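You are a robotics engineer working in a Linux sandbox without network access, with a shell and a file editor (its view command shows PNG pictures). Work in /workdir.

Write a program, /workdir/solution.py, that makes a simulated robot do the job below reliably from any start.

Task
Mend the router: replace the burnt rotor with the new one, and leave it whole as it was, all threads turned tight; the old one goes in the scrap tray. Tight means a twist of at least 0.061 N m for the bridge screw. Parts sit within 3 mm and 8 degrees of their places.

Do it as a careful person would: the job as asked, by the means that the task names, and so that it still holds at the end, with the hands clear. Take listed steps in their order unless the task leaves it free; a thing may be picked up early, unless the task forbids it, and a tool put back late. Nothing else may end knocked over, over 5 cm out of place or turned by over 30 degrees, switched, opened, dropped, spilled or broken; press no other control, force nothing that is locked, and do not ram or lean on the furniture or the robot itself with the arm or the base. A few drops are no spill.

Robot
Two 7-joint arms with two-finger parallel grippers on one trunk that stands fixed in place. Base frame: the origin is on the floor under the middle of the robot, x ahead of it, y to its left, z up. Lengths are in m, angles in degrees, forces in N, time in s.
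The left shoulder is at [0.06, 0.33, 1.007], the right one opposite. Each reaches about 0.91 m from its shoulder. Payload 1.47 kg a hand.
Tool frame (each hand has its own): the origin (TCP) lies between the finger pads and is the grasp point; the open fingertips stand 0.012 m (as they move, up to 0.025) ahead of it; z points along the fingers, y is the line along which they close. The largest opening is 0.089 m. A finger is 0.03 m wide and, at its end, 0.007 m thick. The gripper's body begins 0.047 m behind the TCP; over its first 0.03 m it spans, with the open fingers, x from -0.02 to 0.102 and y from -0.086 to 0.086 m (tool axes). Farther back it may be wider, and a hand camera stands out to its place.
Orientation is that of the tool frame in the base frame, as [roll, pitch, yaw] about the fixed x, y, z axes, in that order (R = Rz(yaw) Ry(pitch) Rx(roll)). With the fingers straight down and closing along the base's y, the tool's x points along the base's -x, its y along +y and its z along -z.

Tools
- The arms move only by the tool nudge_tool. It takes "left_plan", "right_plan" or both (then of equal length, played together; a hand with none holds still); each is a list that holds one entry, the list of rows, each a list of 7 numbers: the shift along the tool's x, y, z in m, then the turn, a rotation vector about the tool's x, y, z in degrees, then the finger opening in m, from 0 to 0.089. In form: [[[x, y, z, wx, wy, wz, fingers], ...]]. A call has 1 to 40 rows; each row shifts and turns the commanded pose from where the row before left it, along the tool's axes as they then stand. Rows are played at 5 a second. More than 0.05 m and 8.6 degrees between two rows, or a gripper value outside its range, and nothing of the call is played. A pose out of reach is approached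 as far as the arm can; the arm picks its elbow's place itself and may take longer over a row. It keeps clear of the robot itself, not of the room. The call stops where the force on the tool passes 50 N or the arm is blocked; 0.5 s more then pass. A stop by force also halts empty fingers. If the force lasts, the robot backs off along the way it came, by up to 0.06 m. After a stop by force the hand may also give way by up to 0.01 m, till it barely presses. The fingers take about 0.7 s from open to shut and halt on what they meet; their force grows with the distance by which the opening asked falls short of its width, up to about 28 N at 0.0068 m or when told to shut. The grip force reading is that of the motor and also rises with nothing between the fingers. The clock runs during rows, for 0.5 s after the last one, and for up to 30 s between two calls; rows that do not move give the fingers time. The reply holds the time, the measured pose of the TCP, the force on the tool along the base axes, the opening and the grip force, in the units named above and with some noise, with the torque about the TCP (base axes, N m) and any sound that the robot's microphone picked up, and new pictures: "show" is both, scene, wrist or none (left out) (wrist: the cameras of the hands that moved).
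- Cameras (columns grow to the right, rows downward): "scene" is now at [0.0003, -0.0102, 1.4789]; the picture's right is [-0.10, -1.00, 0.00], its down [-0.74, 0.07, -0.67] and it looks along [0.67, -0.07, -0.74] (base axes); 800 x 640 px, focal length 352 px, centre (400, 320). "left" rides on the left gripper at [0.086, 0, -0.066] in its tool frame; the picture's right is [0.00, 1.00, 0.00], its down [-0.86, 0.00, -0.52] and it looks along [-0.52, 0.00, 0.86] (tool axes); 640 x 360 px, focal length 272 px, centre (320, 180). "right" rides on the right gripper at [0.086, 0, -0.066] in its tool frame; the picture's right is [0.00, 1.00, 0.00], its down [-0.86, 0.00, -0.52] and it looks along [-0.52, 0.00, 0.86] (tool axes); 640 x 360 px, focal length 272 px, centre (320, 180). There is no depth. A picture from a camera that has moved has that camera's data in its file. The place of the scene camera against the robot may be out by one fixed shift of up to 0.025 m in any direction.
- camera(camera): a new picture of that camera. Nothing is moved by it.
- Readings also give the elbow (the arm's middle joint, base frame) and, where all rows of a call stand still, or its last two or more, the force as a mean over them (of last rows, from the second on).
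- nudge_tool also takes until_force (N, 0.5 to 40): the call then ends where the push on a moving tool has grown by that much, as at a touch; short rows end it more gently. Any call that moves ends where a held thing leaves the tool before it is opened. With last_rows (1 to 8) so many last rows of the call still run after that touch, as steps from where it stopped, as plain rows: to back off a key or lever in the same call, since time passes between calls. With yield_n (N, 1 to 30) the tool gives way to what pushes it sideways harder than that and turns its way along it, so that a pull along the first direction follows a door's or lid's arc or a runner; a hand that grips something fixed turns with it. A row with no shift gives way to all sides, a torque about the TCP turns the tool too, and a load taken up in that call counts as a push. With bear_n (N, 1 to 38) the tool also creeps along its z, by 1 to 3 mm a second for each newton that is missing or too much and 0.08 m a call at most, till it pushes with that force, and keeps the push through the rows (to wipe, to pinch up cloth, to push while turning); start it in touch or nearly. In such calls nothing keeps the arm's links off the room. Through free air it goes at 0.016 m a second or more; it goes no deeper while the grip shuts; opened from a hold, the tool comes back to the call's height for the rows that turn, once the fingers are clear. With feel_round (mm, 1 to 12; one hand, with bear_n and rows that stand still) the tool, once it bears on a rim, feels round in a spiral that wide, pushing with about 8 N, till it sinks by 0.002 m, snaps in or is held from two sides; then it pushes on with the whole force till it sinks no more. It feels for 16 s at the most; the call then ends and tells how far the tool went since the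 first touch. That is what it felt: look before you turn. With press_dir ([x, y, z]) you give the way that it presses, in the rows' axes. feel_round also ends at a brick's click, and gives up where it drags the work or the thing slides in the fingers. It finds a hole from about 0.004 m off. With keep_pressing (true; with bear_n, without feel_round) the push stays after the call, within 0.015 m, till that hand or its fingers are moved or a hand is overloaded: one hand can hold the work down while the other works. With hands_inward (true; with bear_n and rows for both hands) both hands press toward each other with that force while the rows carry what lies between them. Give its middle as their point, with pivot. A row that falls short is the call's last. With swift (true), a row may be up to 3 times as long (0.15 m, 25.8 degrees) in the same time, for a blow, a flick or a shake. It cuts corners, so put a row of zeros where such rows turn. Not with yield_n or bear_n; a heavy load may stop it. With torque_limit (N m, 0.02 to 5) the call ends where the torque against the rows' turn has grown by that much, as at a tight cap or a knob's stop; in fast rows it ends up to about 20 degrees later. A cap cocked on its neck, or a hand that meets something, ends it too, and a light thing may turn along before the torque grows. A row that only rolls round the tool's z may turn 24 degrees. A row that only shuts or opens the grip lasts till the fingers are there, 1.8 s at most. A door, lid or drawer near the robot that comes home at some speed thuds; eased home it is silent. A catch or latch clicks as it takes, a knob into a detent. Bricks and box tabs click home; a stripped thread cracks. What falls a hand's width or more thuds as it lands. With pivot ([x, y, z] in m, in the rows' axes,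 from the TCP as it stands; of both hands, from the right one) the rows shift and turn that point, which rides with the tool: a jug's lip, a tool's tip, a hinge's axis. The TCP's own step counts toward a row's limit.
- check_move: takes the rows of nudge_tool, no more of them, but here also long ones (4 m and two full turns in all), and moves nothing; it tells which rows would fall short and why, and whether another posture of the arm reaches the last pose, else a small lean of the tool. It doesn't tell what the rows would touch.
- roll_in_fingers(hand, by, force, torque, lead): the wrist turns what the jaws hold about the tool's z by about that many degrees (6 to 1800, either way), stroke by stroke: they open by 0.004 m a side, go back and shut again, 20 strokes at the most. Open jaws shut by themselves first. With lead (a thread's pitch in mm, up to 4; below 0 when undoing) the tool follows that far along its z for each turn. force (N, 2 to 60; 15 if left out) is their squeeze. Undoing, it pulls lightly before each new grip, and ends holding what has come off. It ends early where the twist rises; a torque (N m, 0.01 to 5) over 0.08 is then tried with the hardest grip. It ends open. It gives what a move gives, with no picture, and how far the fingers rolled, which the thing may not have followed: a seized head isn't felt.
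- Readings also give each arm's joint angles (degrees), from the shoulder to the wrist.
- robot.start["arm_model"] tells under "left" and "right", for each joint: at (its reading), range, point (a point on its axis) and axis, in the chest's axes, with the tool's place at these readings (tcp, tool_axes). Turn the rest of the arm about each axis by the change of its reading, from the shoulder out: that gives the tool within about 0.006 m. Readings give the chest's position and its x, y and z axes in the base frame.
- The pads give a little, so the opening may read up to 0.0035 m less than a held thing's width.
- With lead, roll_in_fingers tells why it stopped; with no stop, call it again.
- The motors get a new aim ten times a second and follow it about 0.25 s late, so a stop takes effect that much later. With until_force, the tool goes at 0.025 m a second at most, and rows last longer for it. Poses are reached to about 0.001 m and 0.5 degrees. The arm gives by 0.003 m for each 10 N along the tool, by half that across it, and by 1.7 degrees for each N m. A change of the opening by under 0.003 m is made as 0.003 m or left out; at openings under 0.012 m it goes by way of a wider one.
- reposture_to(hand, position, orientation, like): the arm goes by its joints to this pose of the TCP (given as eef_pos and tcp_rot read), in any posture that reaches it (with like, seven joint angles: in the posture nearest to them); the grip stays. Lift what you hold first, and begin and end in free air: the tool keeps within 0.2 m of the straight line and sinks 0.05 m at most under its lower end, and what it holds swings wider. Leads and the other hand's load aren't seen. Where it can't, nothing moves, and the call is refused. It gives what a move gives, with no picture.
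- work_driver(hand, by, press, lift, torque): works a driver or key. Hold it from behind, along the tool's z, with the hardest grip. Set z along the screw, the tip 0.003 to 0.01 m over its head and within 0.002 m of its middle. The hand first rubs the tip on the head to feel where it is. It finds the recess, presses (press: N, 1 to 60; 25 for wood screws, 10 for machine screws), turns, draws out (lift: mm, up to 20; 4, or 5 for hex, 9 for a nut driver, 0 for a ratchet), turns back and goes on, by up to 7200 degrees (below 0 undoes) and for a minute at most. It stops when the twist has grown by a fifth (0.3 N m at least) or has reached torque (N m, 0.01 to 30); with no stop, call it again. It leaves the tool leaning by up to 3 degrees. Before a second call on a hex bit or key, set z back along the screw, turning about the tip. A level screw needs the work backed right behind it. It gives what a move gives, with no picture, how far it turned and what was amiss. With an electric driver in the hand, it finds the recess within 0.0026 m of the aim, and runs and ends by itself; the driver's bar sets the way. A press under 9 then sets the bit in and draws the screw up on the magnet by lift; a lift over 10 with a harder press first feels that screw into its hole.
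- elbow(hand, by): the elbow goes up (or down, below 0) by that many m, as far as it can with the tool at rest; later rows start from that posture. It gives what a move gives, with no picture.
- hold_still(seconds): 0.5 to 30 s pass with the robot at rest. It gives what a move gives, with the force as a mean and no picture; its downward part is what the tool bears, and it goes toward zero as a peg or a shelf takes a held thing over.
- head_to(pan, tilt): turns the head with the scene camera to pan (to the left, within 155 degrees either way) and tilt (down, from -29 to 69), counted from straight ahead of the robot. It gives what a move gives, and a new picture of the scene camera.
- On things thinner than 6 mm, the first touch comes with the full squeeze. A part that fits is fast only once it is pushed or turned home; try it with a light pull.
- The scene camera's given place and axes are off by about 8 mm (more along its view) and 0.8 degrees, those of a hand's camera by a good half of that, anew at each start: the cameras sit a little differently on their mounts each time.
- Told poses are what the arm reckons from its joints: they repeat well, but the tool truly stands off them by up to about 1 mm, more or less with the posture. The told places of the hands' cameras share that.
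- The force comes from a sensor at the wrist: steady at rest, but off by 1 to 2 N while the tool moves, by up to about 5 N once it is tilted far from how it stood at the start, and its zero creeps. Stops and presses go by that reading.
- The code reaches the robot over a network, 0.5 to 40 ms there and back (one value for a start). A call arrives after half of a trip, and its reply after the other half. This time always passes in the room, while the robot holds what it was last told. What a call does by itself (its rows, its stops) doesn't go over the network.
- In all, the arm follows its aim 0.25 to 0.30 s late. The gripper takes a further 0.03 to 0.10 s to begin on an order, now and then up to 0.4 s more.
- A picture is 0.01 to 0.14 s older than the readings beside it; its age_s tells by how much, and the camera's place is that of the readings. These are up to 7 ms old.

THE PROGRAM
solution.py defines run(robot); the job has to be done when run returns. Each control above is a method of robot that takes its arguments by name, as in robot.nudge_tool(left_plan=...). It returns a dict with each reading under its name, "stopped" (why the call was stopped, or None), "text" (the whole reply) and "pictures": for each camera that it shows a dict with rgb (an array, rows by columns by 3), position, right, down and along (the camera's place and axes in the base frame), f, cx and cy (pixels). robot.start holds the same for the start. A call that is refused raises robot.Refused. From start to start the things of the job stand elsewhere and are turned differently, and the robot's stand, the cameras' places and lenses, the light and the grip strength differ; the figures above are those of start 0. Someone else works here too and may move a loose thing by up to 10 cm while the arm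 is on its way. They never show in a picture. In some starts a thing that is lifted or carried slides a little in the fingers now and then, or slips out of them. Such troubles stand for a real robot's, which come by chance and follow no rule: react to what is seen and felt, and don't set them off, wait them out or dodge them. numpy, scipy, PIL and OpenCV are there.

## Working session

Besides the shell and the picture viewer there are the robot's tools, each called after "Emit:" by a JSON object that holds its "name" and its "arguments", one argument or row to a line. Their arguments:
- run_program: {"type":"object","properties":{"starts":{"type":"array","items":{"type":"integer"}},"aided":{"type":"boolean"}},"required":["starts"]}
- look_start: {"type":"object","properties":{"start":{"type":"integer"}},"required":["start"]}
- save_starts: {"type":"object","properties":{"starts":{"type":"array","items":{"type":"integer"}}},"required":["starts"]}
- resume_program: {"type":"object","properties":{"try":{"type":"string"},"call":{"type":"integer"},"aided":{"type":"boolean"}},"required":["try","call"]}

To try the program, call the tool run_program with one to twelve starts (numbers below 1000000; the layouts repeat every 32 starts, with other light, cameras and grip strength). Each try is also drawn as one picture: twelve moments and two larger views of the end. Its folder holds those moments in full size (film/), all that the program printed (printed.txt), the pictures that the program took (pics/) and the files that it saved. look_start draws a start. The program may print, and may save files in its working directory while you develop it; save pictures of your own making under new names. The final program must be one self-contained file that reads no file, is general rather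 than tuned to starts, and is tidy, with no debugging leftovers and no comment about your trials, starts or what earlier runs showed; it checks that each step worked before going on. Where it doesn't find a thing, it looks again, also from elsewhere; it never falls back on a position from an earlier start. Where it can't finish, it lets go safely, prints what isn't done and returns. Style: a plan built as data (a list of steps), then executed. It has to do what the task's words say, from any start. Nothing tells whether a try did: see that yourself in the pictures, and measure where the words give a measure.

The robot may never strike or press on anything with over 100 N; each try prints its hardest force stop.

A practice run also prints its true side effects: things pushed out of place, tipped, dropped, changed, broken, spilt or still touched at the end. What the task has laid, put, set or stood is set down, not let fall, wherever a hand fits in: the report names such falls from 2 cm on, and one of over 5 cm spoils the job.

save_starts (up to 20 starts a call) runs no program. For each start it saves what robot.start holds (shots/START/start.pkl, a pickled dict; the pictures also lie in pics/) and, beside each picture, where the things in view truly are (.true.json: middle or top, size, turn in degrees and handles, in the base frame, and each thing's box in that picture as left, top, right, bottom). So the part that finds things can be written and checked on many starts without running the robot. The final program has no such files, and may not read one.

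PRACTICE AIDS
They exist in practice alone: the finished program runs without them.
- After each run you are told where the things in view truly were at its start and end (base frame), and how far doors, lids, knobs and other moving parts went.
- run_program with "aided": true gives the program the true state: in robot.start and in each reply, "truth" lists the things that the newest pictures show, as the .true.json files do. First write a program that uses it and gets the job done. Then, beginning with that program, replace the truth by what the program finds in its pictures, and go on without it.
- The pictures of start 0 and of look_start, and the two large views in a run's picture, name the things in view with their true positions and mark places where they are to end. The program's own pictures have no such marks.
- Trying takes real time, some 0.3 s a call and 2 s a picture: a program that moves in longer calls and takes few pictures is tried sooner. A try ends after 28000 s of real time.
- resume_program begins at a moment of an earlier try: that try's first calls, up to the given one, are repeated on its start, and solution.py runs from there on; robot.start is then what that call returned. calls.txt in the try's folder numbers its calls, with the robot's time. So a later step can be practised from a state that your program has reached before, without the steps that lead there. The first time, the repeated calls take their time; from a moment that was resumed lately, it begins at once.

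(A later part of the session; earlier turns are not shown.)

```bash
cd /workdir && cat src/d_job.py
```

```text
# ---------------------------------------------------------------- the job

BENCH = 0.74
SURVEY = [pose((0.42, 0.22, 1.08), 9, 15), pose((0.42, -0.08, 1.08), 9, 15)]
FINGER = 0.025       # from the TCP to the tips of shut fingers
PLATE = 0.1203       # from the bench to the top of the bridge's plate
HEAD = 0.0047        # from there to the top of a screw that is home
SCREW_GAP = 0.013
SWING = 48           # how far the driver is turned to either side
TIGHT = 0.16         # N m
SUNK = 0.00055       # a tip that lies so much under a screw's top is in its socket's mouth
SENSOR = 0.14        # from the TCP back to the wrist's force sensor


class Search:
    """Where a hole may lie, given where it was missed."""

    def __init__(self, spread, tolerance):
        ticks = np.arange(-20, 21) * 0.2 * MM
        self.spots = np.stack(np.meshgrid(ticks, ticks, [0.0], indexing='ij'), -1)[:, :, 0]
        self.odds = (1 + ((self.spots[..., :2] / spread) ** 2).sum(2) / 4) ** -3
        self.tolerance = tolerance
        self.aim, self.drift = np.zeros(3), np.zeros(3)      # the drift is how far the hand lands off its aim

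    def next(self):
        """Where to aim next."""
        chance = cv2.GaussianBlur(self.odds, (0, 0), self.tolerance / (0.4 * MM))
        self.aim = self.spots.reshape(-1, 3)[chance.argmax()] - self.drift
        return self.aim

    def missed(self, spot):
        away = np.linalg.norm(self.spots[..., :2] - spot[:2], axis=2)
        self.odds *= 1 - 0.8 * np.exp(-(away / self.tolerance) ** 4)
        self.drift += 0.4 * ((spot - self.aim) * (1, 1, 0) - self.drift)


class Job:
    def __init__(self, robot):
        self.left, self.right = Hand(robot, 'left'), Hand(robot, 'right')
        self.places = {}      # the frame of each thing that stands somewhere
        self.screws = {}      # for each side, the point where its screw enters the bridge
        self.overview = []
        self.held = None      # the frame of the carried thing in the tool's

    # ------------------------------------------------------------ the lie of the land

    @property
    def router(self):
        return self.places[BODY]

    def seat(self, thing):
        return self.router @ frame(thing.seat * UP)

    def set_router(self, place, parts):
        self.places[BODY] = place
        self.places.update({part: self.seat(part) for part in parts})

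    def scenery(self, *without):
        return [(thing.shape, place) for thing, place in self.places.items() if thing not in without]

    def room(self, goal, opening, *without):
        """The gap between a hand at this pose and the things around."""
        balls = hand_balls(opening)
        middles = apply(tool_frame(goal), balls[:, :3] * MM)
        return MM * min((distance(shape, apply(inverse(place), middles) / MM) - balls[:, 3]).min()
                        for shape, place in self.scenery(*without))

    def travel(self, hand, goal, hang=0.04):
        """Takes the hand over everything to a pose high above the goal."""
        clear = hang + max((origin(place)[2] + thing.height for thing, place in self.places.items()), default=0)
        ends = []
        for end in (hand.goal, goal):
            heights = np.linspace(0.04, 0.012, 8) + clear - end[2]
            ends.append(raised(end, next((z for z in heights if hand.spare_reach(raised(end, z)) > 0), heights[-1])))
        while hand.spare_reach(ends[1]) < 0 and hang > 0.1:
            ends[1][:3] += MM * heading(bearing(hand.shoulder - ends[1][:3]))
        hand.move(*ends[int(hand.goal[2] > ends[0][2]):], still=2)

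    def survey(self):
        hand = self.left
        self.right.move(self.right.rest)
        for view in SURVEY:
            hand.move(view, still=2)
            self.overview.append(hand.look())
        place = find(ROUTER, self.overview, (0.62, 0.05, BENCH), 0.25)
        if place is None:
            raise Trouble('the router is not to be seen')
        yaw = yaw_of(place, 90, 180)
        for turn, lean, back, height in ((-90, 25, 0.08, 0.21), (0, 0, 0, 0.22), (90, 0, 0, 0.22), (180, 20, 0.07, 0.21)):
            hand.move(pose(origin(place) + height * UP - back * heading(yaw + turn), yaw + turn, lean), still=2)
            self.overview.append(hand.look())
        place = fit(ROUTER.shape, upright(origin(place), yaw), self.overview, (10, 10, 5, 0, 0, 5), 20,
                    mount_slack=(4, 4, 4, 0.5, 0.5, 0.5))
        self.set_router(place, (OLD_ROTOR, RING, BRIDGE, CAP))
        for picture in self.overview:
            picture.screens.append((ROUTER.shape, place))
        for thing, height in ((NEW_ROTOR, 0), (TRAY, 0), (DRIVER, DRIVER.seat)):
            found = find(thing, self.overview, origin(place) + height * UP, 0.36)
            if found is None:
                raise Trouble(f'the {thing.name} is not to be seen')
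            self.places[thing] = found

    def free_spot(self, thing):
        """A frame on bare bench, in easy reach and away from the other things."""
        grid = bench_grid(origin(self.router), 0.3)
        bare = colour_map('bench', self.overview, grid) > 0.35
        space = cv2.distanceTransform(np.pad(bare, 1).astype(np.uint8), cv2.DIST_L2, 5)[1:-1, 1:-1] * CELL
        spots = grid[space > thing.radius + 0.025]
        wish = apply(self.router, (0.1, 0.13, 0))
        for shape, place in self.scenery(thing):
            spots = spots[distance(shape, apply(inverse(place), spots + 0.01 * UP) / MM) * MM > thing.radius + 0.045]
        for spot in spots[np.linalg.norm(spots - wish, axis=1).argsort()][::5]:
            goal = pose(spot + (thing.grip + thing.depth) * UP, yaw_of(self.router))
            if self.left.spare_reach(raised(goal, 0.2)) > 0.01 and self.room(goal, WIDE, thing) > 0.03:
                return upright(spot, goal[3])
        raise Trouble(f'there is no free spot for the {thing.name}')

    # ------------------------------------------------------------ carrying

    @staticmethod
    def grip_pose(thing, place, yaw, lean=0):
        return pose_with(thing.depth * UP, origin(place) + thing.grip * UP, yaw, lean)

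    def carry_pose(self, point, yaw):
        """The pose that stands the carried thing upright on a point."""
        across, _, along = self.held[:3, 2]
        return pose_with(origin(self.held), point, yaw, np.degrees(np.arctan2(-across, -along)))

    def grasp(self, hand, thing, yaw, lean=0):
        """Comes down round the thing and shuts the fingers on it."""
        place = self.places[thing]
        goal = self.grip_pose(thing, place, yaw, lean)
        hand.move(raised(goal, 0.03))
        if hand.feel(-0.03, 3, 3 * MM):
            raise Trouble(f'the fingers met something on their way round the {thing.name}')
        if abs(hand.fingers(SHUT) - thing.width) > 0.003:
            raise Trouble(f'the fingers did not get the {thing.name}')
        self.held = inverse(hand.tool) @ upright(origin(place), yaw_of(hand.tool))
        self.held[1, 3] = 0
        del self.places[thing]

    def look_in_hand(self, hand, thing):
        picture = hand.look(self.scenery())
        place = fit(thing.shape, hand.tool @ self.held, [picture], (3, 0, 3, 0, 4, 0), pivot=thing.grip)
        change = inverse(hand.tool @ self.held @ frame(thing.grip * UP)) @ place @ frame(thing.grip * UP)
        if np.linalg.norm(origin(change)) > 0.0035 or abs(change[0, 2]) > 0.07:
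            self.held = inverse(hand.tool) @ place
        return change

    def take_out(self, thing):
        hand, yaw = self.left, yaw_of(self.router)
        hand.opening = min(thing.width + 0.018, WIDE)
        self.travel(hand, self.grip_pose(thing, self.seat(thing), yaw))
        self.grasp(hand, thing, yaw)
        if hand.feel(0.012, 30 if thing is CAP else 12, 2 * MM):
            raise Trouble(f'the {thing.name} does not come off')
        hand.move(raised(hand.goal, thing.entry - 0.004), step=0.006)
        self.travel(hand, hand.goal, thing.grip + thing.depth)
        self.look_in_hand(hand, thing)

    def set_down(self, thing):
        hand, spot = self.left, self.free_spot(thing)
        self.travel(hand, self.carry_pose(origin(spot), yaw_of(spot)), thing.grip + thing.depth)
        self.look_in_hand(hand, thing)
        hand.move(self.carry_pose(origin(spot) + 0.012 * UP, yaw_of(spot)))
        if not hand.feel(-0.022, 2.5):
            raise Trouble(f'the {thing.name} did not meet the bench')
        self.places[thing] = upright(origin(hand.tool @ self.held), yaw_of(hand.tool))
        hand.fingers(min(thing.width + 0.018, WIDE))
        hand.move(raised(hand.goal, 0.05), step=0.02, still=2)
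        hand.look(self.scenery(thing))

    def scrap(self):
        """Stands the rotor's foot in the tray and lowers its head, letting it swivel between the pads."""
        hand, tray, length = self.left, self.places[TRAY], OLD_ROTOR.grip
        grip, floor = apply(self.held, length * UP), origin(tray) + 0.008 * UP

        def laying(way, lean, tilt, foot=0.055):
            point = floor + (foot - length * np.sin(tilt)) * heading(way) + length * np.cos(tilt) * UP
            return pose_with(grip, point, nearest(way + 180, 160), -lean)

        def merit(askew, end, lean):
            first, last = (laying(yaw_of(tray) + end + askew, lean, np.radians(tilt)) for tilt in (min(lean, 40), 80))
            reach = min(hand.spare_reach(goal) for goal in (raised(first, 0.04), last))
            return min(self.room(last, 0.032, TRAY), 0.03) + 3 * min(reach, 0.01) - abs(askew) * 4e-4 - lean * 1e-4

        askew, end, lean = max(product(range(-18, 19, 6), (0, 180), range(0, 57, 14)), key=lambda way: merit(*way))
        way = yaw_of(tray) + end + askew
        first = laying(way, lean, np.radians(min(lean, 40)))
        self.travel(hand, first, 0.108)
        hand.look()
        hand.move(raised(first, 0.03))
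        if not hand.feel(-0.04, 3):
            raise Trouble('the burnt rotor did not meet the floor of the tray')
        point = apply(hand.tool, grip) - floor
        tilt = np.arccos(min((point[2] + 0.003) / length, 1))
        foot = point @ heading(way) + length * np.sin(tilt)
        rows = [hand.row(laying(way, lean, angle, np.interp(angle, (0.85, 1.4), (foot, 0.055))))
                for angle in np.linspace(tilt, 1.4, 36)]
        hand.play(rows, until_force=12)
        hand.resync()
        hand.fingers(0.031)
        hand.move(raised(hand.goal, 0.08), step=0.02, still=2)
        hand.look()

    def pick_up(self, thing):
        hand = self.left
        hand.opening = min(thing.width + 0.022, WIDE)
        for _ in range(4):
            last = self.places[thing]
            yaw, lean = self.approach(thing)
            self.travel(hand, self.grip_pose(thing, last, yaw, lean))
            for half in (0.13, 0.02)[:1 if thing is CAP else 2]:
                place = find(thing, [hand.look(self.scenery(thing))], origin(last) * (1, 1, 0) + origin(self.router) * UP, half)
                if place is None:
                    raise Trouble(f'the {thing.name} is not to be seen')
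                self.places[thing] = upright(origin(place), yaw_of(place, yaw_of(last), 180) if thing.period else yaw_of(last))
                if np.linalg.norm(origin(place) - origin(last)) > 0.01:
                    break
                hand.move(raised(self.grip_pose(thing, place, yaw, lean), 0.05), still=2)
            else:
                self.grasp(hand, thing, *self.approach(thing))
                hand.move(raised(hand.goal, 0.02), step=0.005)
                return
        raise Trouble(f'the {thing.name} does not stay where it is')

    def approach(self, thing):
        """The yaw and lean at which to take a thing from the bench."""
        place, hand = self.places[thing], self.left
        if thing is not NEW_ROTOR:
            return yaw_of(place), 0

        def merit(yaw, lean):
            goal = self.grip_pose(thing, place, yaw, lean)
            return (min(self.room(goal, 0.045, thing), 0.03) + 3 * min(hand.spare_reach(raised(goal, 0.135)), 0.005)
                    - lean * 5e-4 - abs(yaw - yaw_of(self.router)) * 1e-5)

        return max(product(range(9, 300, 15), (0, 12, 24, 36)), key=lambda way: merit(*way))

    def put_in(self, thing):
        hand, seat, yaw = self.left, self.seat(thing), yaw_of(self.router)
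        if hand.spare_reach(self.carry_pose(origin(seat) + (thing.entry + 0.04) * UP, yaw)) < 0:
            yaw += 180
        self.travel(hand, self.carry_pose(origin(seat), yaw), thing.grip + thing.depth)
        self.look_in_hand(hand, thing)
        self.lower_in(hand, thing, seat, yaw)
        hand.look()

    def lower_in(self, hand, thing, seat, yaw):
        """Feels the way into the seat by light touches, pushing harder only where the part is guided."""
        search, level = Search((1.0 * MM, 0.6 * MM), 0.6 * MM), thing.entry + 0.003
        seat = upright(origin(seat), yaw)
        hand.move(self.carry_pose(origin(seat) + (level + 0.008) * UP, yaw), step=0.02)
        for _ in range(30):
            hand.move(self.carry_pose(apply(seat, search.next() + (level + 0.003) * UP), yaw))
            hand.feel(-level - 0.008, 2)
            if 0.003 < self.offset(hand, seat)[2] < thing.guided:
                hand.feel(-self.offset(hand, seat)[2] - 0.005, 7)
            offset = self.offset(hand, seat)
            if offset[2] < thing.home:
                self.places[thing] = seat
                hand.fingers(min(thing.width + 0.018, WIDE))
                return hand.move(raised(hand.goal, 0.05), step=0.02, still=2)
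            if hand is self.left:
                self.look_in_hand(hand, thing)
            search.missed(offset)
            level = min(level, offset[2])
            hand.move(raised(hand.goal, 0.003))
        raise Trouble(f'the {thing.name} does not go in')

    def offset(self, hand, place):
        """Where the foot of the carried thing is in a frame."""
        return origin(inverse(place) @ hand.tool @ self.held)

    # ------------------------------------------------------------ the screws

    def screw_pose(self, side, turn=0, rise=0.5 * MM):
        """The fingers stand off to the outside, clear of the bridge's boss."""
        return pose_with((0.01 * side, 0, FINGER), self.screws[side] + rise * UP, yaw_of(self.router) + turn)

    def reach_screw(self, side):
        hand = self.left
        hand.opening = 0.016
        if np.linalg.norm(hand.position - self.screw_pose(side)[:3]) > 0.1:
            self.travel(hand, self.screw_pose(side))
        hand.move(raised(hand.goal, max(self.screw_pose(side, 0, 0.018)[2] - hand.goal[2], 0)), self.screw_pose(side, 0, 0.018))

    def feel_screw(self, side):
        """Finds the plate with the fingertips, and the screw by where the shut fingers pull the hand."""
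        hand = self.left
        self.screws[side] = apply(self.router, (side * SCREW_SPAN, 0, PLATE))
        self.reach_screw(side)
        hand.opening = SCREW_GAP
        hand.move(self.screw_pose(side, 0, 0.008))
        if not hand.feel(-0.014, 2, 0.5 * MM) or abs(hand.position[2] - self.screw_pose(side, 0, 0)[2]) > 0.0035:
            raise Trouble('the fingertips did not meet the bridge beside its screw')
        self.screws[side][2] = hand.position[2] - FINGER
        normals, offsets = [], []
        for turn in (-30, 30, -30, 30):
            hand.move(self.screw_pose(side, turn))
            if not 0.006 < hand.fingers(SHUT) < 0.0095:
                raise Trouble('the fingers did not get the screw')
            normals.append(hand.tool[:2, 1])
            offsets.append(normals[-1] @ apply(hand.tool, (0.01 * side, 0, FINGER))[:2])
            hand.fingers(SCREW_GAP)
        self.screws[side][:2] = np.linalg.lstsq(normals, offsets, rcond=None)[0]
        if len(self.screws) == 2:
            middle = (self.screws[1] + self.screws[-1]) / 2 - PLATE * UP
            yaw = (bearing(self.screws[1] - self.screws[-1]) + yaw_of(self.router)) / 2
            self.set_router(upright(middle, yaw), (OLD_ROTOR, RING, BRIDGE))

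    def twirl(self, side, strokes, way):
        """Turns a screw between the fingertips, a sixth of a turn a stroke; going in, they press it down."""
        hand, rise = self.left, (0.5 if way > 0 else 1.3) * MM
        hand.move(self.screw_pose(side, -30 * way, rise))
        rows = []
        for _ in range(strokes):
            rows += [hand.row(hand.goal, SHUT)]
            rows += [hand.row(self.screw_pose(side, turn * way)) for turn in (-10, 10, 30, 30)]
            rows += [hand.row(hand.goal, SCREW_GAP)]
            rows += [hand.row(self.screw_pose(side, turn * way, rise)) for turn in (10, -10, -30, -30)]
        hand.play(rows, swift=True)

    def thread_holds(self):
        hand, start = self.left, self.left.goal
        if hand.fingers(SHUT) < 0.006:
            raise Trouble('the screw is not between the fingers')
        holds = hand.feel(0.004, 3)
        hand.move(start, step=MM)
        hand.fingers(SCREW_GAP)
        return holds

    def undo_screw(self, side):
        for strokes in (40, 8, 8):
            self.twirl(side, strokes, 1)
            if not self.thread_holds():
                return
        raise Trouble('the screw does not come out')

    def run_screw_in(self, side):
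        hand = self.left
        self.reach_screw(side)
        hand.feel(-0.016, 2)
        hand.fingers(SHUT)
        hand.fingers(SCREW_GAP)
        for _ in range(4):
            self.twirl(side, 8, -1)
            if self.thread_holds():
                return self.twirl(side, 36, -1)
        raise Trouble('the screw does not catch in its thread')

    # ------------------------------------------------------------ the driver

    def head(self, side):
        """The frame on top of a screw's head, with the yaw of the hand that holds the driver."""
        return upright(self.screws[side] + HEAD * UP, bearing(origin(self.router) - self.right.shoulder) - 180)

    def take_driver(self):
        hand, place = self.right, self.places[DRIVER]
        self.withdraw(self.left)
        yaw = yaw_of(self.head(1), -160)
        stands = [(self.head(side), yaw + SWING * i) for side in BOTH for i in BOTH] + [(place @ frame(0.15 * UP), yaw)]
        lean = next((lean for lean in range(-20, -60, -5)
                     if all(hand.spare_reach(self.grip_pose(DRIVER, *stand, lean)) > 0.01 for stand in stands)), -60)
        hand.opening = 0.046
        self.travel(hand, self.grip_pose(DRIVER, place, yaw, lean))
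        hand.look()
        self.grasp(hand, DRIVER, yaw, lean)
        self.rack = hand.tool @ self.held
        if hand.feel(DRIVER.entry + 0.005, 8, 3 * MM):
            raise Trouble('the driver does not come out of its rack')

    def peck(self, head, spot):
        """Presses the driver's tip down on a spot of a screw's head and returns where it comes to rest."""
        hand = self.right
        above = self.carry_pose(apply(head, spot), yaw_of(head, -160) + SWING)
        hand.move(raised(hand.goal, max(above[2] - hand.goal[2], 0)), above, step=0.01, still=3)
        self.unloaded = hand.read('mean force')
        if not hand.feel(-spot[2] - 0.008, 2, 0.7 * MM):
            raise Trouble('the driver did not meet the screw')
        hand.move(raised(hand.goal, -1.5 * MM))
        return self.offset(hand, head)

    def twist(self):
        """The twist on the driver. Taken about the line from its tip to the wrist's sensor, it is free of side loads."""
        hand = self.right
        tip, sensor = origin(hand.tool @ self.held), apply(hand.tool, -SENSOR * UP)
        torque = hand.read('torque') + np.cross(hand.position - tip, hand.read('force'))
        return torque @ (sensor - tip) / (sensor - tip)[2]

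    def stroke(self, head):
        """Turns the driver in the socket's mouth, where it drops in and takes the screw along; tells if that is tight."""
        hand, yaw = self.right, yaw_of(head, -160)
        spot = origin(hand.tool @ self.held)
        for turn in range(SWING - 6, -SWING - 1, -6):
            push = hand.read('force') - self.unloaded
            spot = np.r_[spot[:2] + 0.25 * MM * push[:2], origin(hand.tool @ self.held)[2] - 1.8 * MM]
            hand.move(self.carry_pose(spot, yaw + turn), still=5)
            tight = self.twist() > TIGHT
            if tight:
                break
        hand.move(self.carry_pose(spot + 1.8 * MM * UP, yaw + turn + 6))
        return tight

    def tighten(self, side):
        """Pecks at the screw's head till the tip sinks into the socket's mouth, and turns it there."""
        hand, head = self.right, self.head(side)
        search = Search((1.1 * MM, 1.1 * MM), 0.75 * MM)
        self.travel(hand, self.carry_pose(origin(head), yaw_of(head, -160) + SWING), DRIVER.grip + DRIVER.depth)
        low, high = sorted((self.peck(head, (0, 0.002 * i, 0.02)) for i in BOTH), key=lambda tip: tip[2])
        if SUNK < high[2] - low[2] < 0.0033:
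            head = head @ frame(low * (1, 1, 0))
        tops = [high[2]]
        for _ in range(30):
            top = max(tops[-3:])
            tip = self.peck(head, search.next() + (top + 0.003) * UP)
            if tip[2] > top - SUNK:
                tops.append(tip[2])
            elif self.stroke(head):
                self.screws[-side] += apply(head, tip * (1, 1, 0)) - origin(self.head(side))
                return hand.move(raised(hand.goal, 0.015), step=0.003)
            elif -0.0035 < self.offset(hand, head)[2] - top < -0.002:
                continue
            search.missed(tip)
        raise Trouble('the screw does not get tight')

    def return_driver(self):
        hand, yaw = self.right, yaw_of(self.rack, -160)
        self.travel(hand, self.carry_pose(origin(self.rack), yaw), DRIVER.grip + DRIVER.depth)
        self.lower_in(hand, DRIVER, self.rack, yaw)
        hand.look()
        self.withdraw(hand)

    def press_cap(self):
        hand = self.left
        top = origin(self.seat(CAP)) + CAP.height * UP
        goal = pose(top + FINGER * UP, hand.goal[3])
        hand.move(raised(goal, 0.02))
        hand.fingers(SHUT)
        hand.feel(-0.035, 28)
        hand.move(raised(goal, 0.04))
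        hand.fingers(WIDE)
        hand.look()

    def withdraw(self, hand=None):
        hand = hand or self.left
        self.travel(hand, hand.rest)
        hand.move(hand.rest)


PLAN = [
    ('find the router and the things round it', Job.survey),
    ('pull the cap off', Job.take_out, CAP),
    ('set the cap down', Job.set_down, CAP),
    ('find the first screw', Job.feel_screw, 1),
    ('undo the first screw', Job.undo_screw, 1),
    ('find the second screw', Job.feel_screw, -1),
    ('undo the second screw', Job.undo_screw, -1),
    ('lift the bridge off', Job.take_out, BRIDGE),
    ('set the bridge down', Job.set_down, BRIDGE),
    ('lift the brush ring off', Job.take_out, RING),
    ('set the brush ring down', Job.set_down, RING),
    ('draw the burnt rotor out', Job.take_out, OLD_ROTOR),
    ('lay the burnt rotor in the tray', Job.scrap),
    ('pick up the new rotor', Job.pick_up, NEW_ROTOR),
    ('put the new rotor in', Job.put_in, NEW_ROTOR),
    ('pick up the brush ring', Job.pick_up, RING),
    ('put the brush ring on', Job.put_in, RING),
    ('pick up the bridge', Job.pick_up, BRIDGE),
    ('put the bridge on', Job.put_in, BRIDGE),
    ('run the first screw in', Job.run_screw_in, 1),
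    ('run the second screw in', Job.run_screw_in, -1),
    ('take the driver', Job.take_driver),
    ('tighten the first screw', Job.tighten, 1),
    ('tighten the second screw', Job.tighten, -1),
    ('put the driver back', Job.return_driver),
    ('pick up the cap', Job.pick_up, CAP),
    ('put the cap on', Job.put_in, CAP),
    ('press the cap home', Job.press_cap),
    ('take the hands away', Job.withdraw),
]


def run(robot):
    job = Job(robot)
    for number, (name, step, *arguments) in enumerate(PLAN):
        try:
            step(job, *arguments)
        except (Trouble, robot.Refused) as trouble:
            print(f'Could not {name}: {trouble}.')
            return
```

```bash
cd /workdir && cat harness.py build.py lg.py sl.py
```

```text
# ======================================================================= development harness
import pickle as _pk, base64 as _b64, traceback as _tb, time as _time
np.set_printoptions(precision=4, suppress=True, linewidth=200)
class _D: calls=0; pics=0; step=0; truth={}; t=0; log=None; job=None
def _log(*a):
    print(*a, file=_D.log); _D.log.flush()
def _six(F): return '[%s | %s]' % (' '.join('%.2f'%v for v in F[:3,3]*1e3), ' '.join('%.2f'%v for v in Rotation.from_matrix(F[:3,:3]).as_rotvec(degrees=True)))
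def _truth(reply):
    seen={}
    for t in reply.get('truth') or []:
        if 'centre' not in t: continue
        seen.setdefault(t['name'],[]).append((*t['centre'],t['yaw'],t['tilt']))
    for n,v in seen.items():
        if _D.truth.get(n)!=v and n!='leaflet': _log('        T',n,v)
        _D.truth[n]=v
class _Robot:
    def __init__(s, robot): s._r=robot; s.start=robot.start; s.Refused=robot.Refused
    def __getattr__(s, name):
        f=getattr(s._r,name)
        def call(**kw):
            r=_D.reply=f(**kw); _D.calls+=1; _D.t=r.get('time_s',_D.t)
            side='left' if 'left_plan' in kw or kw.get('camera')=='left' or kw.get('hand')=='left' else 'right'
            if name=='nudge_tool':
                h=getattr(_D.job,side); g=lambda k:np.array(r[f'{side}_{k}']); rows=kw[side+'_plan'][0]
                who=[f.name for f in _tb.extract_stack()[:-1] if f.name not in('run','play','call','_dev_run','<module>','wrapped')][-2:]
                tool=frame(g('eef_pos'), Rotation.from_euler('xyz', g('tcp_rot'), True).as_rotvec(True))
                _log('%4d %6.1f %-24s %s n%-2d'%(_D.calls,_D.t,'.'.join(who),side[0],len(rows)),g('eef_pos'),'y%.0f l%.0f'%tuple(h.goal[3:]),'e',np.round((g('eef_pos')-h.goal[:3])*1e3,1),
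                     'F',g('force'),'T',g('torque'),'g',g('opening'),r.get('heard',''),(r['stopped'] or '')[14:70])
            _truth(r); return r
        return call
_look=Hand.look
def _dev_look(self,*a,**k):
    p=_look(self,*a,**k); _D.pics+=1; name='p%02d_%03d.pkl'%(_D.step,_D.pics); p.name=name
    _pk.dump(dict(_D.reply['pictures'][self.side],tool=self.tool,mount=self.mount.copy(),screens=p.screens,truth=_D.reply.get('truth'),opening=self.read('opening'),held=getattr(_D.job,'held',None)),open(name,'wb'))
    _log('     picture',name); return p
Hand.look=_dev_look
_find=find
def find(thing,pictures,*a,**k):
    t0=_time.process_time(); r=_find(thing,pictures,*a,**k)
    _log('     find',thing.name,None if r is None else (_six(r),'support %.2f'%support(thing.shape,r,pictures,2)),'%.1fs'%(_time.process_time()-t0)); return r
_lih=Job.look_in_hand
def _dev_lih(self,hand,thing,*a,**k):
    before=self.held.copy(); r=_lih(self,hand,thing,*a,**k)
    _log('     HELD',thing.name,'was',_six(before@frame(thing.grip*UP)),'change',_six(r),'' if np.allclose(before,self.held) else 'TAKEN'); return r
Job.look_in_hand=_dev_lih
_missed=Search.missed
def _dev_missed(self,spot): _log('     MISSED',np.round(spot*1e3,2)); _missed(self,spot)
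Search.missed=_dev_missed
_twist=Job.twist
def _dev_twist(self):
    r=_twist(self); hand=self.right; tip, sensor = origin(hand.tool @ self.held), apply(hand.tool, -SENSOR * UP)
    t=hand.read('torque') + np.cross(hand.position - sensor, hand.read('force')) + np.cross(sensor-tip, hand.read('mean force')-self.unloaded)
    _log('     TWIST %.3f/%.3f'%(r,t[2])); return r
Job.twist=_dev_twist
_THINGS={t.name:t for t in globals().values() if isinstance(t,Thing)}
class _P(_pk.Pickler):
    def persistent_id(s,o):
        if isinstance(o,Thing): return 'T'+o.name
        if isinstance(o,_Robot): return 'R'
        if isinstance(o,dict) and 'left_eef_pos' in o: return 'S'
def _save(job,name):
    def flat(o): return {k:v for k,v in o.__dict__.items()}
    st={k:v for k,v in job.__dict__.items() if k not in('left','right','overview')}
    st['_hands']={s:flat(getattr(job,s)) for s in('left','right')}
    st['_over']=[(cv2.imencode('.jpg',p.rgb,[1,92])[1].tobytes(),p.told,p.focal,p.middle,p.screens) for p in job.overview]
    st['_calls']=_D.calls
    _P(open(name,'wb')).dump(st)
def _restore(job,robot,blob):
    import io
    class U(_pk.Unpickler):
        def persistent_load(s,i): return robot if i=='R' else robot.start if i=='S' else _THINGS[i[1:]]
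    st=U(io.BytesIO(_b64.b64decode(blob))).load()
    for s,d in st.pop('_hands').items(): getattr(job,s).__dict__.update(d)
    job.overview[:]=[Picture(dict(rgb=cv2.imdecode(np.frombuffer(b,np.uint8),1),position=T[:3,3],right=T[:3,0],down=T[:3,1],along=T[:3,2],f=f,cx=m[0]+.5,cy=m[1]+.5),job.left.mount,sc) for b,T,f,m,sc in st.pop('_over')]
    _D.calls=st.pop('_calls'); job.__dict__.update(st)
def _wrap(number,name,step):
    def wrapped(job,*a):
        _D.step=number
        if not hasattr(_D,'done%d'%number): _save(job,'s%02d.pk'%number); setattr(_D,'done%d'%number,1)
        _log('=== %d %s (call %d, t %.0f)'%(number,name,_D.calls,_D.t))
        try: return step(job,*a)
        except Exception as e:
            _log('!!!',_tb.format_exc()); print('!!! step',number,name,'t',_D.t,repr(e)[:150]); raise
    return wrapped
_run=run
_init=Job.__init__
def _dev_init(self,robot):
    _D.job=self; _init(self,robot)
    if _RESUME: _restore(self,robot,_RESUME)
Job.__init__=_dev_init
def run(robot):
    _D.log=open('log.txt','w'); _truth(robot.start)
    PLAN[:]=[(name,_wrap(i,name,step),*a) for i,(name,step,*a) in enumerate(PLAN)][_FIRST:_LAST]
    try: _run(_Robot(robot))
    except Exception: print('CRASH',_tb.format_exc()[-400:])
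    print('end: t',_D.t,'calls',_D.calls,'pictures',_D.pics)
"""build.py final | build.py [last=N] [resume=RUN:STEP] [extra=file]"""
import sys,glob,base64,re
src=''.join(open(f).read() for f in sorted(glob.glob('/workdir/src/*.py')))
o=dict(a.split('=') for a in sys.argv[1:] if '=' in a)
if 'final' not in sys.argv:
    first,blob=0,None
    if 'resume' in o:
        run,step=o['resume'].split(':'); first=int(o.get('first',step)); d=sorted(glob.glob(f'/workdir/runs/{run}*'))[0]
        blob=base64.b64encode(open(f'{d}/s{int(step):02d}.pk','rb').read())
        print(d,[l for l in open(d+'/log.txt') if l.startswith(f'=== {step} ')][0])
    if 'extra' in o: src+='\n\n'+open(o['extra']).read()
    src+=open('/workdir/harness.py').read()+f'_FIRST,_LAST,_RESUME={first},{o.get("last")},{blob!r}\n'
open('/workdir/solution.py','w').write(src)
compile(src,'solution.py','exec')
import sys,re,glob
d=sorted(glob.glob(f'/workdir/runs/{sys.argv[1]}*'))[0] if not sys.argv[1].startswith('runs') else sys.argv[1]
steps=[int(x) for x in sys.argv[2].split(',')] if len(sys.argv)>2 and sys.argv[2]!='all' else None
lim=int(sys.argv[3]) if len(sys.argv)>3 else 10**6
cur=None;n=0
for l in open(d+'/log.txt'):
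    if l.startswith('==='): cur=int(l.split()[1]); n=0
    if steps is None or cur in steps:
        if l.startswith(('  File','    ~','    try','    raise','Traceback','!!! Trace','    self.','    hand.','    return')) or '^^' in l or not l.strip(): continue
        l=re.sub(r' +',' ',l.rstrip()).replace('[ ','[').replace(' ]',']')
        l=re.sub(r'\[(-?0\.\d+) (-?0\.\d*) (-?[01]\.\d*)\] y',lambda m:'%.1f %.1f %.1f y'%tuple(1e3*float(x) for x in m.groups()),l)
        l=re.sub(r'\(left hand\): |\(right hand\): ','',l); l=re.sub(r'the force on the tool changed.*','TOUCH',l)
        if '-T' not in sys.argv: l=re.sub(r' T \[[^\]]*\] g',' g',l)
        n+=1
        if n<=lim: print(l[:190])
"""slides of held things, from truth in the logs"""
import re,glob,sys,numpy as np
W={'router cap':.066,'bearing bridge':.024,'brush ring':.056,'new rotor':.0228,'burnt rotor':.0228,'hex screwdriver':.0245}
for f in sorted(sum([glob.glob(f'runs/{a}*/log.txt') for a in sys.argv[1:]],[])):
    ref={};cur=None;n=0;out=[];step=None;seen={}
    for l in open(f):
        if l.startswith('==='): step=l.split()[1]
        m=re.match(r' *(\d+) +([\d.]+) (\S+) +([lr]) n\d+ +\[([^\]]*)\] y(-?\d+) l(-?\d+).* g ([\d.]+)(.*)',l)
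        if m:
            cur=(int(m[1]),m[3],m[4],np.array(m[5].split(),float),int(m[6]),int(m[7]),float(m[8]))
            if 'left the tool' in m[9]: out.append(f'DROP step {step} call {m[1]} t {m[2]}')
            for k in list(ref):
                if ref[k][3]==cur[2] and abs(cur[6]-W[k])>0.0025: del ref[k]
        m=re.match(r' +T (.*) \[\((.*?)\)',l)
        if m and m[1] in W:
            v=np.array(m[2].split(','),float)
            if cur and abs(cur[6]-W[m[1]])<0.0025 and np.linalg.norm(v[:3]-cur[3])<0.075:
                d=v[:3]-cur[3]; a=np.radians(cur[4]); d=np.array([d[0]*np.cos(a)+d[1]*np.sin(a),-d[0]*np.sin(a)+d[1]*np.cos(a),d[2]])*1e3
                if m[1] in ref:
                    if (np.abs(d-ref[m[1]][0]).max()>2.6 or abs(v[4]-ref[m[1]][1])>2) and abs(cur[5]-ref[m[1]][2])<3 and not cur[1].startswith('scrap'):
                        out.append(f'{m[1]} step {step} call {cur[0]} {cur[1]} d {np.round(d-ref[m[1]][0],1)} tilt {ref[m[1]][1]}->{v[4]}')
                else: n+=1
                ref[m[1]]=(d,v[4],cur[5],cur[2])
            elif m[1] in seen and np.linalg.norm(v[:3]-seen[m[1]][:3])>0.006 and m[1] not in ref and np.linalg.norm(v[:3]-cur[3])>0.075: out.append(f'MOVED {m[1]} step {step} call {cur[0]} {seen[m[1]]} -> {v}')
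            seen[m[1]]=v
        m=re.match(r' +T scrap tray \[\((.*?)\)',l)
        if m:
            v=np.array(m[1].split(','),float)
            if 'tray' in seen and np.linalg.norm(v[:3]-seen['tray'][:3])>0.006: out.append(f'MOVED tray step {step} call {cur[0]} {seen["tray"]} -> {v}')
            seen['tray']=v
    print(f.split('/')[1],'holds',n,'last step',step); [print('    ',o) for o in out]
```

View /workdir/start0/pics/000_scene.png

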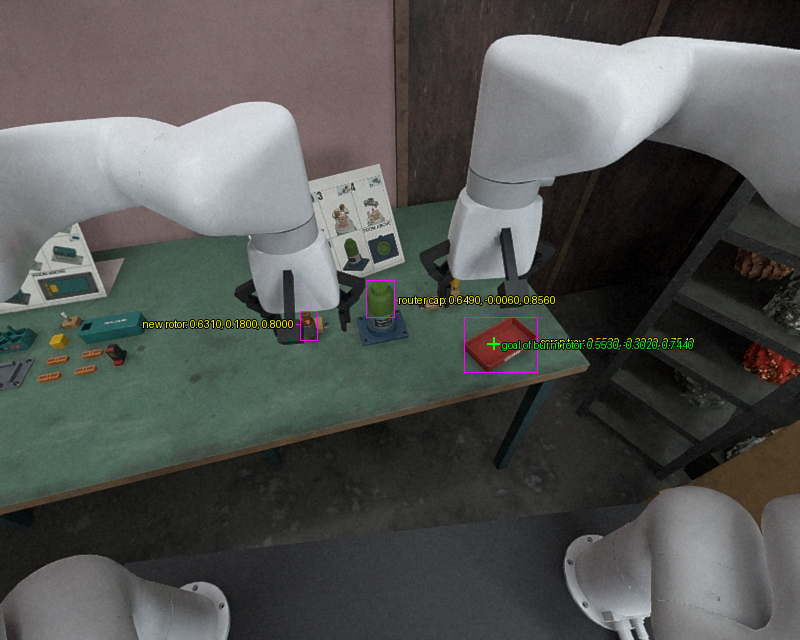

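```bash
cd /workdir && ls runs | tail -20; ls runs/036_start48 | head -80 | tr '\n' ' '; cat dv2.py; python sl.py 036
```

```text
029_start0
030_start0
031_start0
032_start0
033_start0
034_start3
035_start0
036_start36
036_start37
036_start38
036_start42
036_start45
036_start47
036_start48
036_start50
036_start51
036_start52
036_start54
036_start55
037_start36
calls.txt film film.png log.txt p00_001.pkl p00_002.pkl p00_003.pkl p00_004.pkl p00_005.pkl p00_006.pkl p01_007.pkl p02_008.pkl p02_009.pkl p07_010.pkl p08_011.pkl p08_012.pkl p09_013.pkl p10_014.pkl p10_015.pkl pics printed.txt s00.pk s01.pk s02.pk s03.pk s04.pk s05.pk s06.pk s07.pk s08.pk s09.pk s10.pk s11.pk solution.py import pickle,glob,sys,time
exec(open('/workdir/src/a_base.py').read()+open('/workdir/src/b_vision.py').read())
np.set_printoptions(precision=3, suppress=True, linewidth=170)
def fingers(opening):
    return [box(17, 14, -60, 27, 0, i*(opening/MM/2+13)) for i in BOTH]
def load(f,mount=None):
    d=pickle.load(open(f,'rb'))
    if 'tool' not in d:
        d['tool']=frame(d['tcp']); d['tool'][:3,:3]=Rotation.from_euler('xyz',d['rot'],degrees=True).as_matrix()
    p=Picture(d,(d['mount'].copy() if 'mount' in d else np.eye(4)) if mount is None else mount,d.get('screens') or [(fingers(d['opening']),d['tool'])]); p.d=d; p.name=f; return p
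def draw(p,items,sc=3,half=(110,110),centre=None,gamma=0.8):
    c=p.project(apply(items[0][1],[[0,0,np.mean([s[5]+s[6] for s in items[0][0]])*0.5e-3]]))[0] if centre is None else np.array(centre)
    M=np.array([[sc,0,-(c[0]-half[0])*sc],[0,sc,-(c[1]-half[1])*sc]],float)
    im=cv2.warpAffine(p.rgb[...,::-1],M,(int(2*half[0]*sc),int(2*half[1]*sc)),flags=cv2.INTER_CUBIC); im=(255*(im/255.)**gamma).astype(np.uint8)
    for shape,place in items:
        for u in p.contour(shape,place)[1]*sc+M[:,2]: cv2.circle(im,(int(round(u[0])),int(round(u[1]))),0 if sc<3 else 1,(255,0,255),-1)
    cv2.putText(im,p.name.replace('runs/',''),(3,12),0,0.4,(0,255,255),1)
    return im
def sheet(ims,cols,out='v/a.jpg'):
    h=max(i.shape[0] for i in ims); w=max(i.shape[1] for i in ims)
    M=np.zeros((h*((len(ims)+cols-1)//cols),w*cols,3),np.uint8)
    for k,im in enumerate(ims): M[k//cols*h:k//cols*h+im.shape[0],k%cols*w:k%cols*w+im.shape[1]]=im
    cv2.imwrite(out,M,[cv2.IMWRITE_JPEG_QUALITY,92])
def truth(ps,name):
    for p in ps if isinstance(ps,list) else [ps]:
        for t in p.d['truth'] or []:
            if t['name']==name: return np.array(t.get('centre',t.get('top')))
def sixdof(F): return np.r_[F[:3,3]*1e3,Rotation.from_matrix(F[:3,:3]).as_rotvec(degrees=True)]
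036_start36 holds 1 last step 4
036_start37 holds 8 last step 20
     burnt rotor step 12 call 132 _run_code.scrap d [-8.1 -1.1  1.7] tilt 1.0->18.0
     MOVED burnt rotor step 12 call 133 [ 0.475 -0.173  0.802 69.    18.   ] -> [  0.466  -0.216   0.762 -18.     90.   ]
     DROP step 20 call 233 t 760.0
036_start38 holds 5 last step 15
     burnt rotor step 12 call 132 _run_code.scrap d [-16.9  -0.7  14.7] tilt 15.0->67.0
     MOVED brush ring step 15 call 158 [  0.445   0.205   0.751 -81.      0.   ] -> [  0.411   0.167   0.751 -80.      0.   ]
036_start42 holds 9 last step 28
     burnt rotor step 12 call 132 _run_code.scrap d [-7.7 -0.1  1. ] tilt 1.0->16.0
     MOVED burnt rotor step 12 call 133 [  0.457  -0.143   0.802 110.     16.   ] -> [ 0.475 -0.188  0.762 20.    90.   ]
036_start45 holds 3 last step 11
     DROP step 11 call 125 t 390.7
036_start47 holds 10 last step 28
     burnt rotor step 12 call 132 _run_code.scrap d [-7.6 -0.   2.1] tilt 0.0->19.0
     MOVED burnt rotor step 12 call 133 [ 4.46e-01 -1.19e-01  8.02e-01  1.30e+02  1.90e+01] -> [  0.488  -0.166   0.766 113.     82.   ]
036_start48 holds 3 last step 11
     router cap step 2 call 22 travel.move d [-0.2  0.2 -3.6] tilt 0.0->0.0
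036_start50 holds 3 last step 12
     MOVED burnt rotor step 11 call 126 [ 5.99e-01 -6.00e-03  8.10e-01 -8.10e+01  1.00e+00] -> [ 5.98e-01 -6.00e-03  9.34e-01 -8.20e+01  0.00e+00]
     MOVED burnt rotor step 12 call 128 [ 5.98e-01 -6.00e-03  9.34e-01 -8.20e+01  0.00e+00] -> [  0.494  -0.348   0.937 -79.     10.   ]
036_start51 holds 10 last step 28
     burnt rotor step 12 call 132 _run_code.scrap d [-15.4   0.6  21.4] tilt 27.0->90.0
     new rotor step 18 call 191 lower_in.feel d [-0.5 -0.6  6.6] tilt 1.0->1.0
036_start52 holds 10 last step 28
     router cap step 1 call 20 travel.move d [ 0.   0.2 -5. ] tilt 0.0->0.0
     burnt rotor step 12 call 132 _run_code.scrap d [-14.    0.2  19. ] tilt 28.0->84.0
     hex screwdriver step 22 call 292 travel.move d [ 0.2  0.2 -3.7] tilt 0.0->0.0
036_start54 holds 2 last step 9
     DROP step 9 call 110 t 369.6
036_start55 holds 5 last step 15
     burnt rotor step 12 call 132 _run_code.scrap d [-16.8  -0.2  22. ] tilt 25.0->90.0
     MOVED brush ring step 15 call 158 [ 5.05e-01 -2.00e-02  7.51e-01 -8.10e+01  0.00e+00] -> [  0.487  -0.087   0.751 -83.      0.   ]
```

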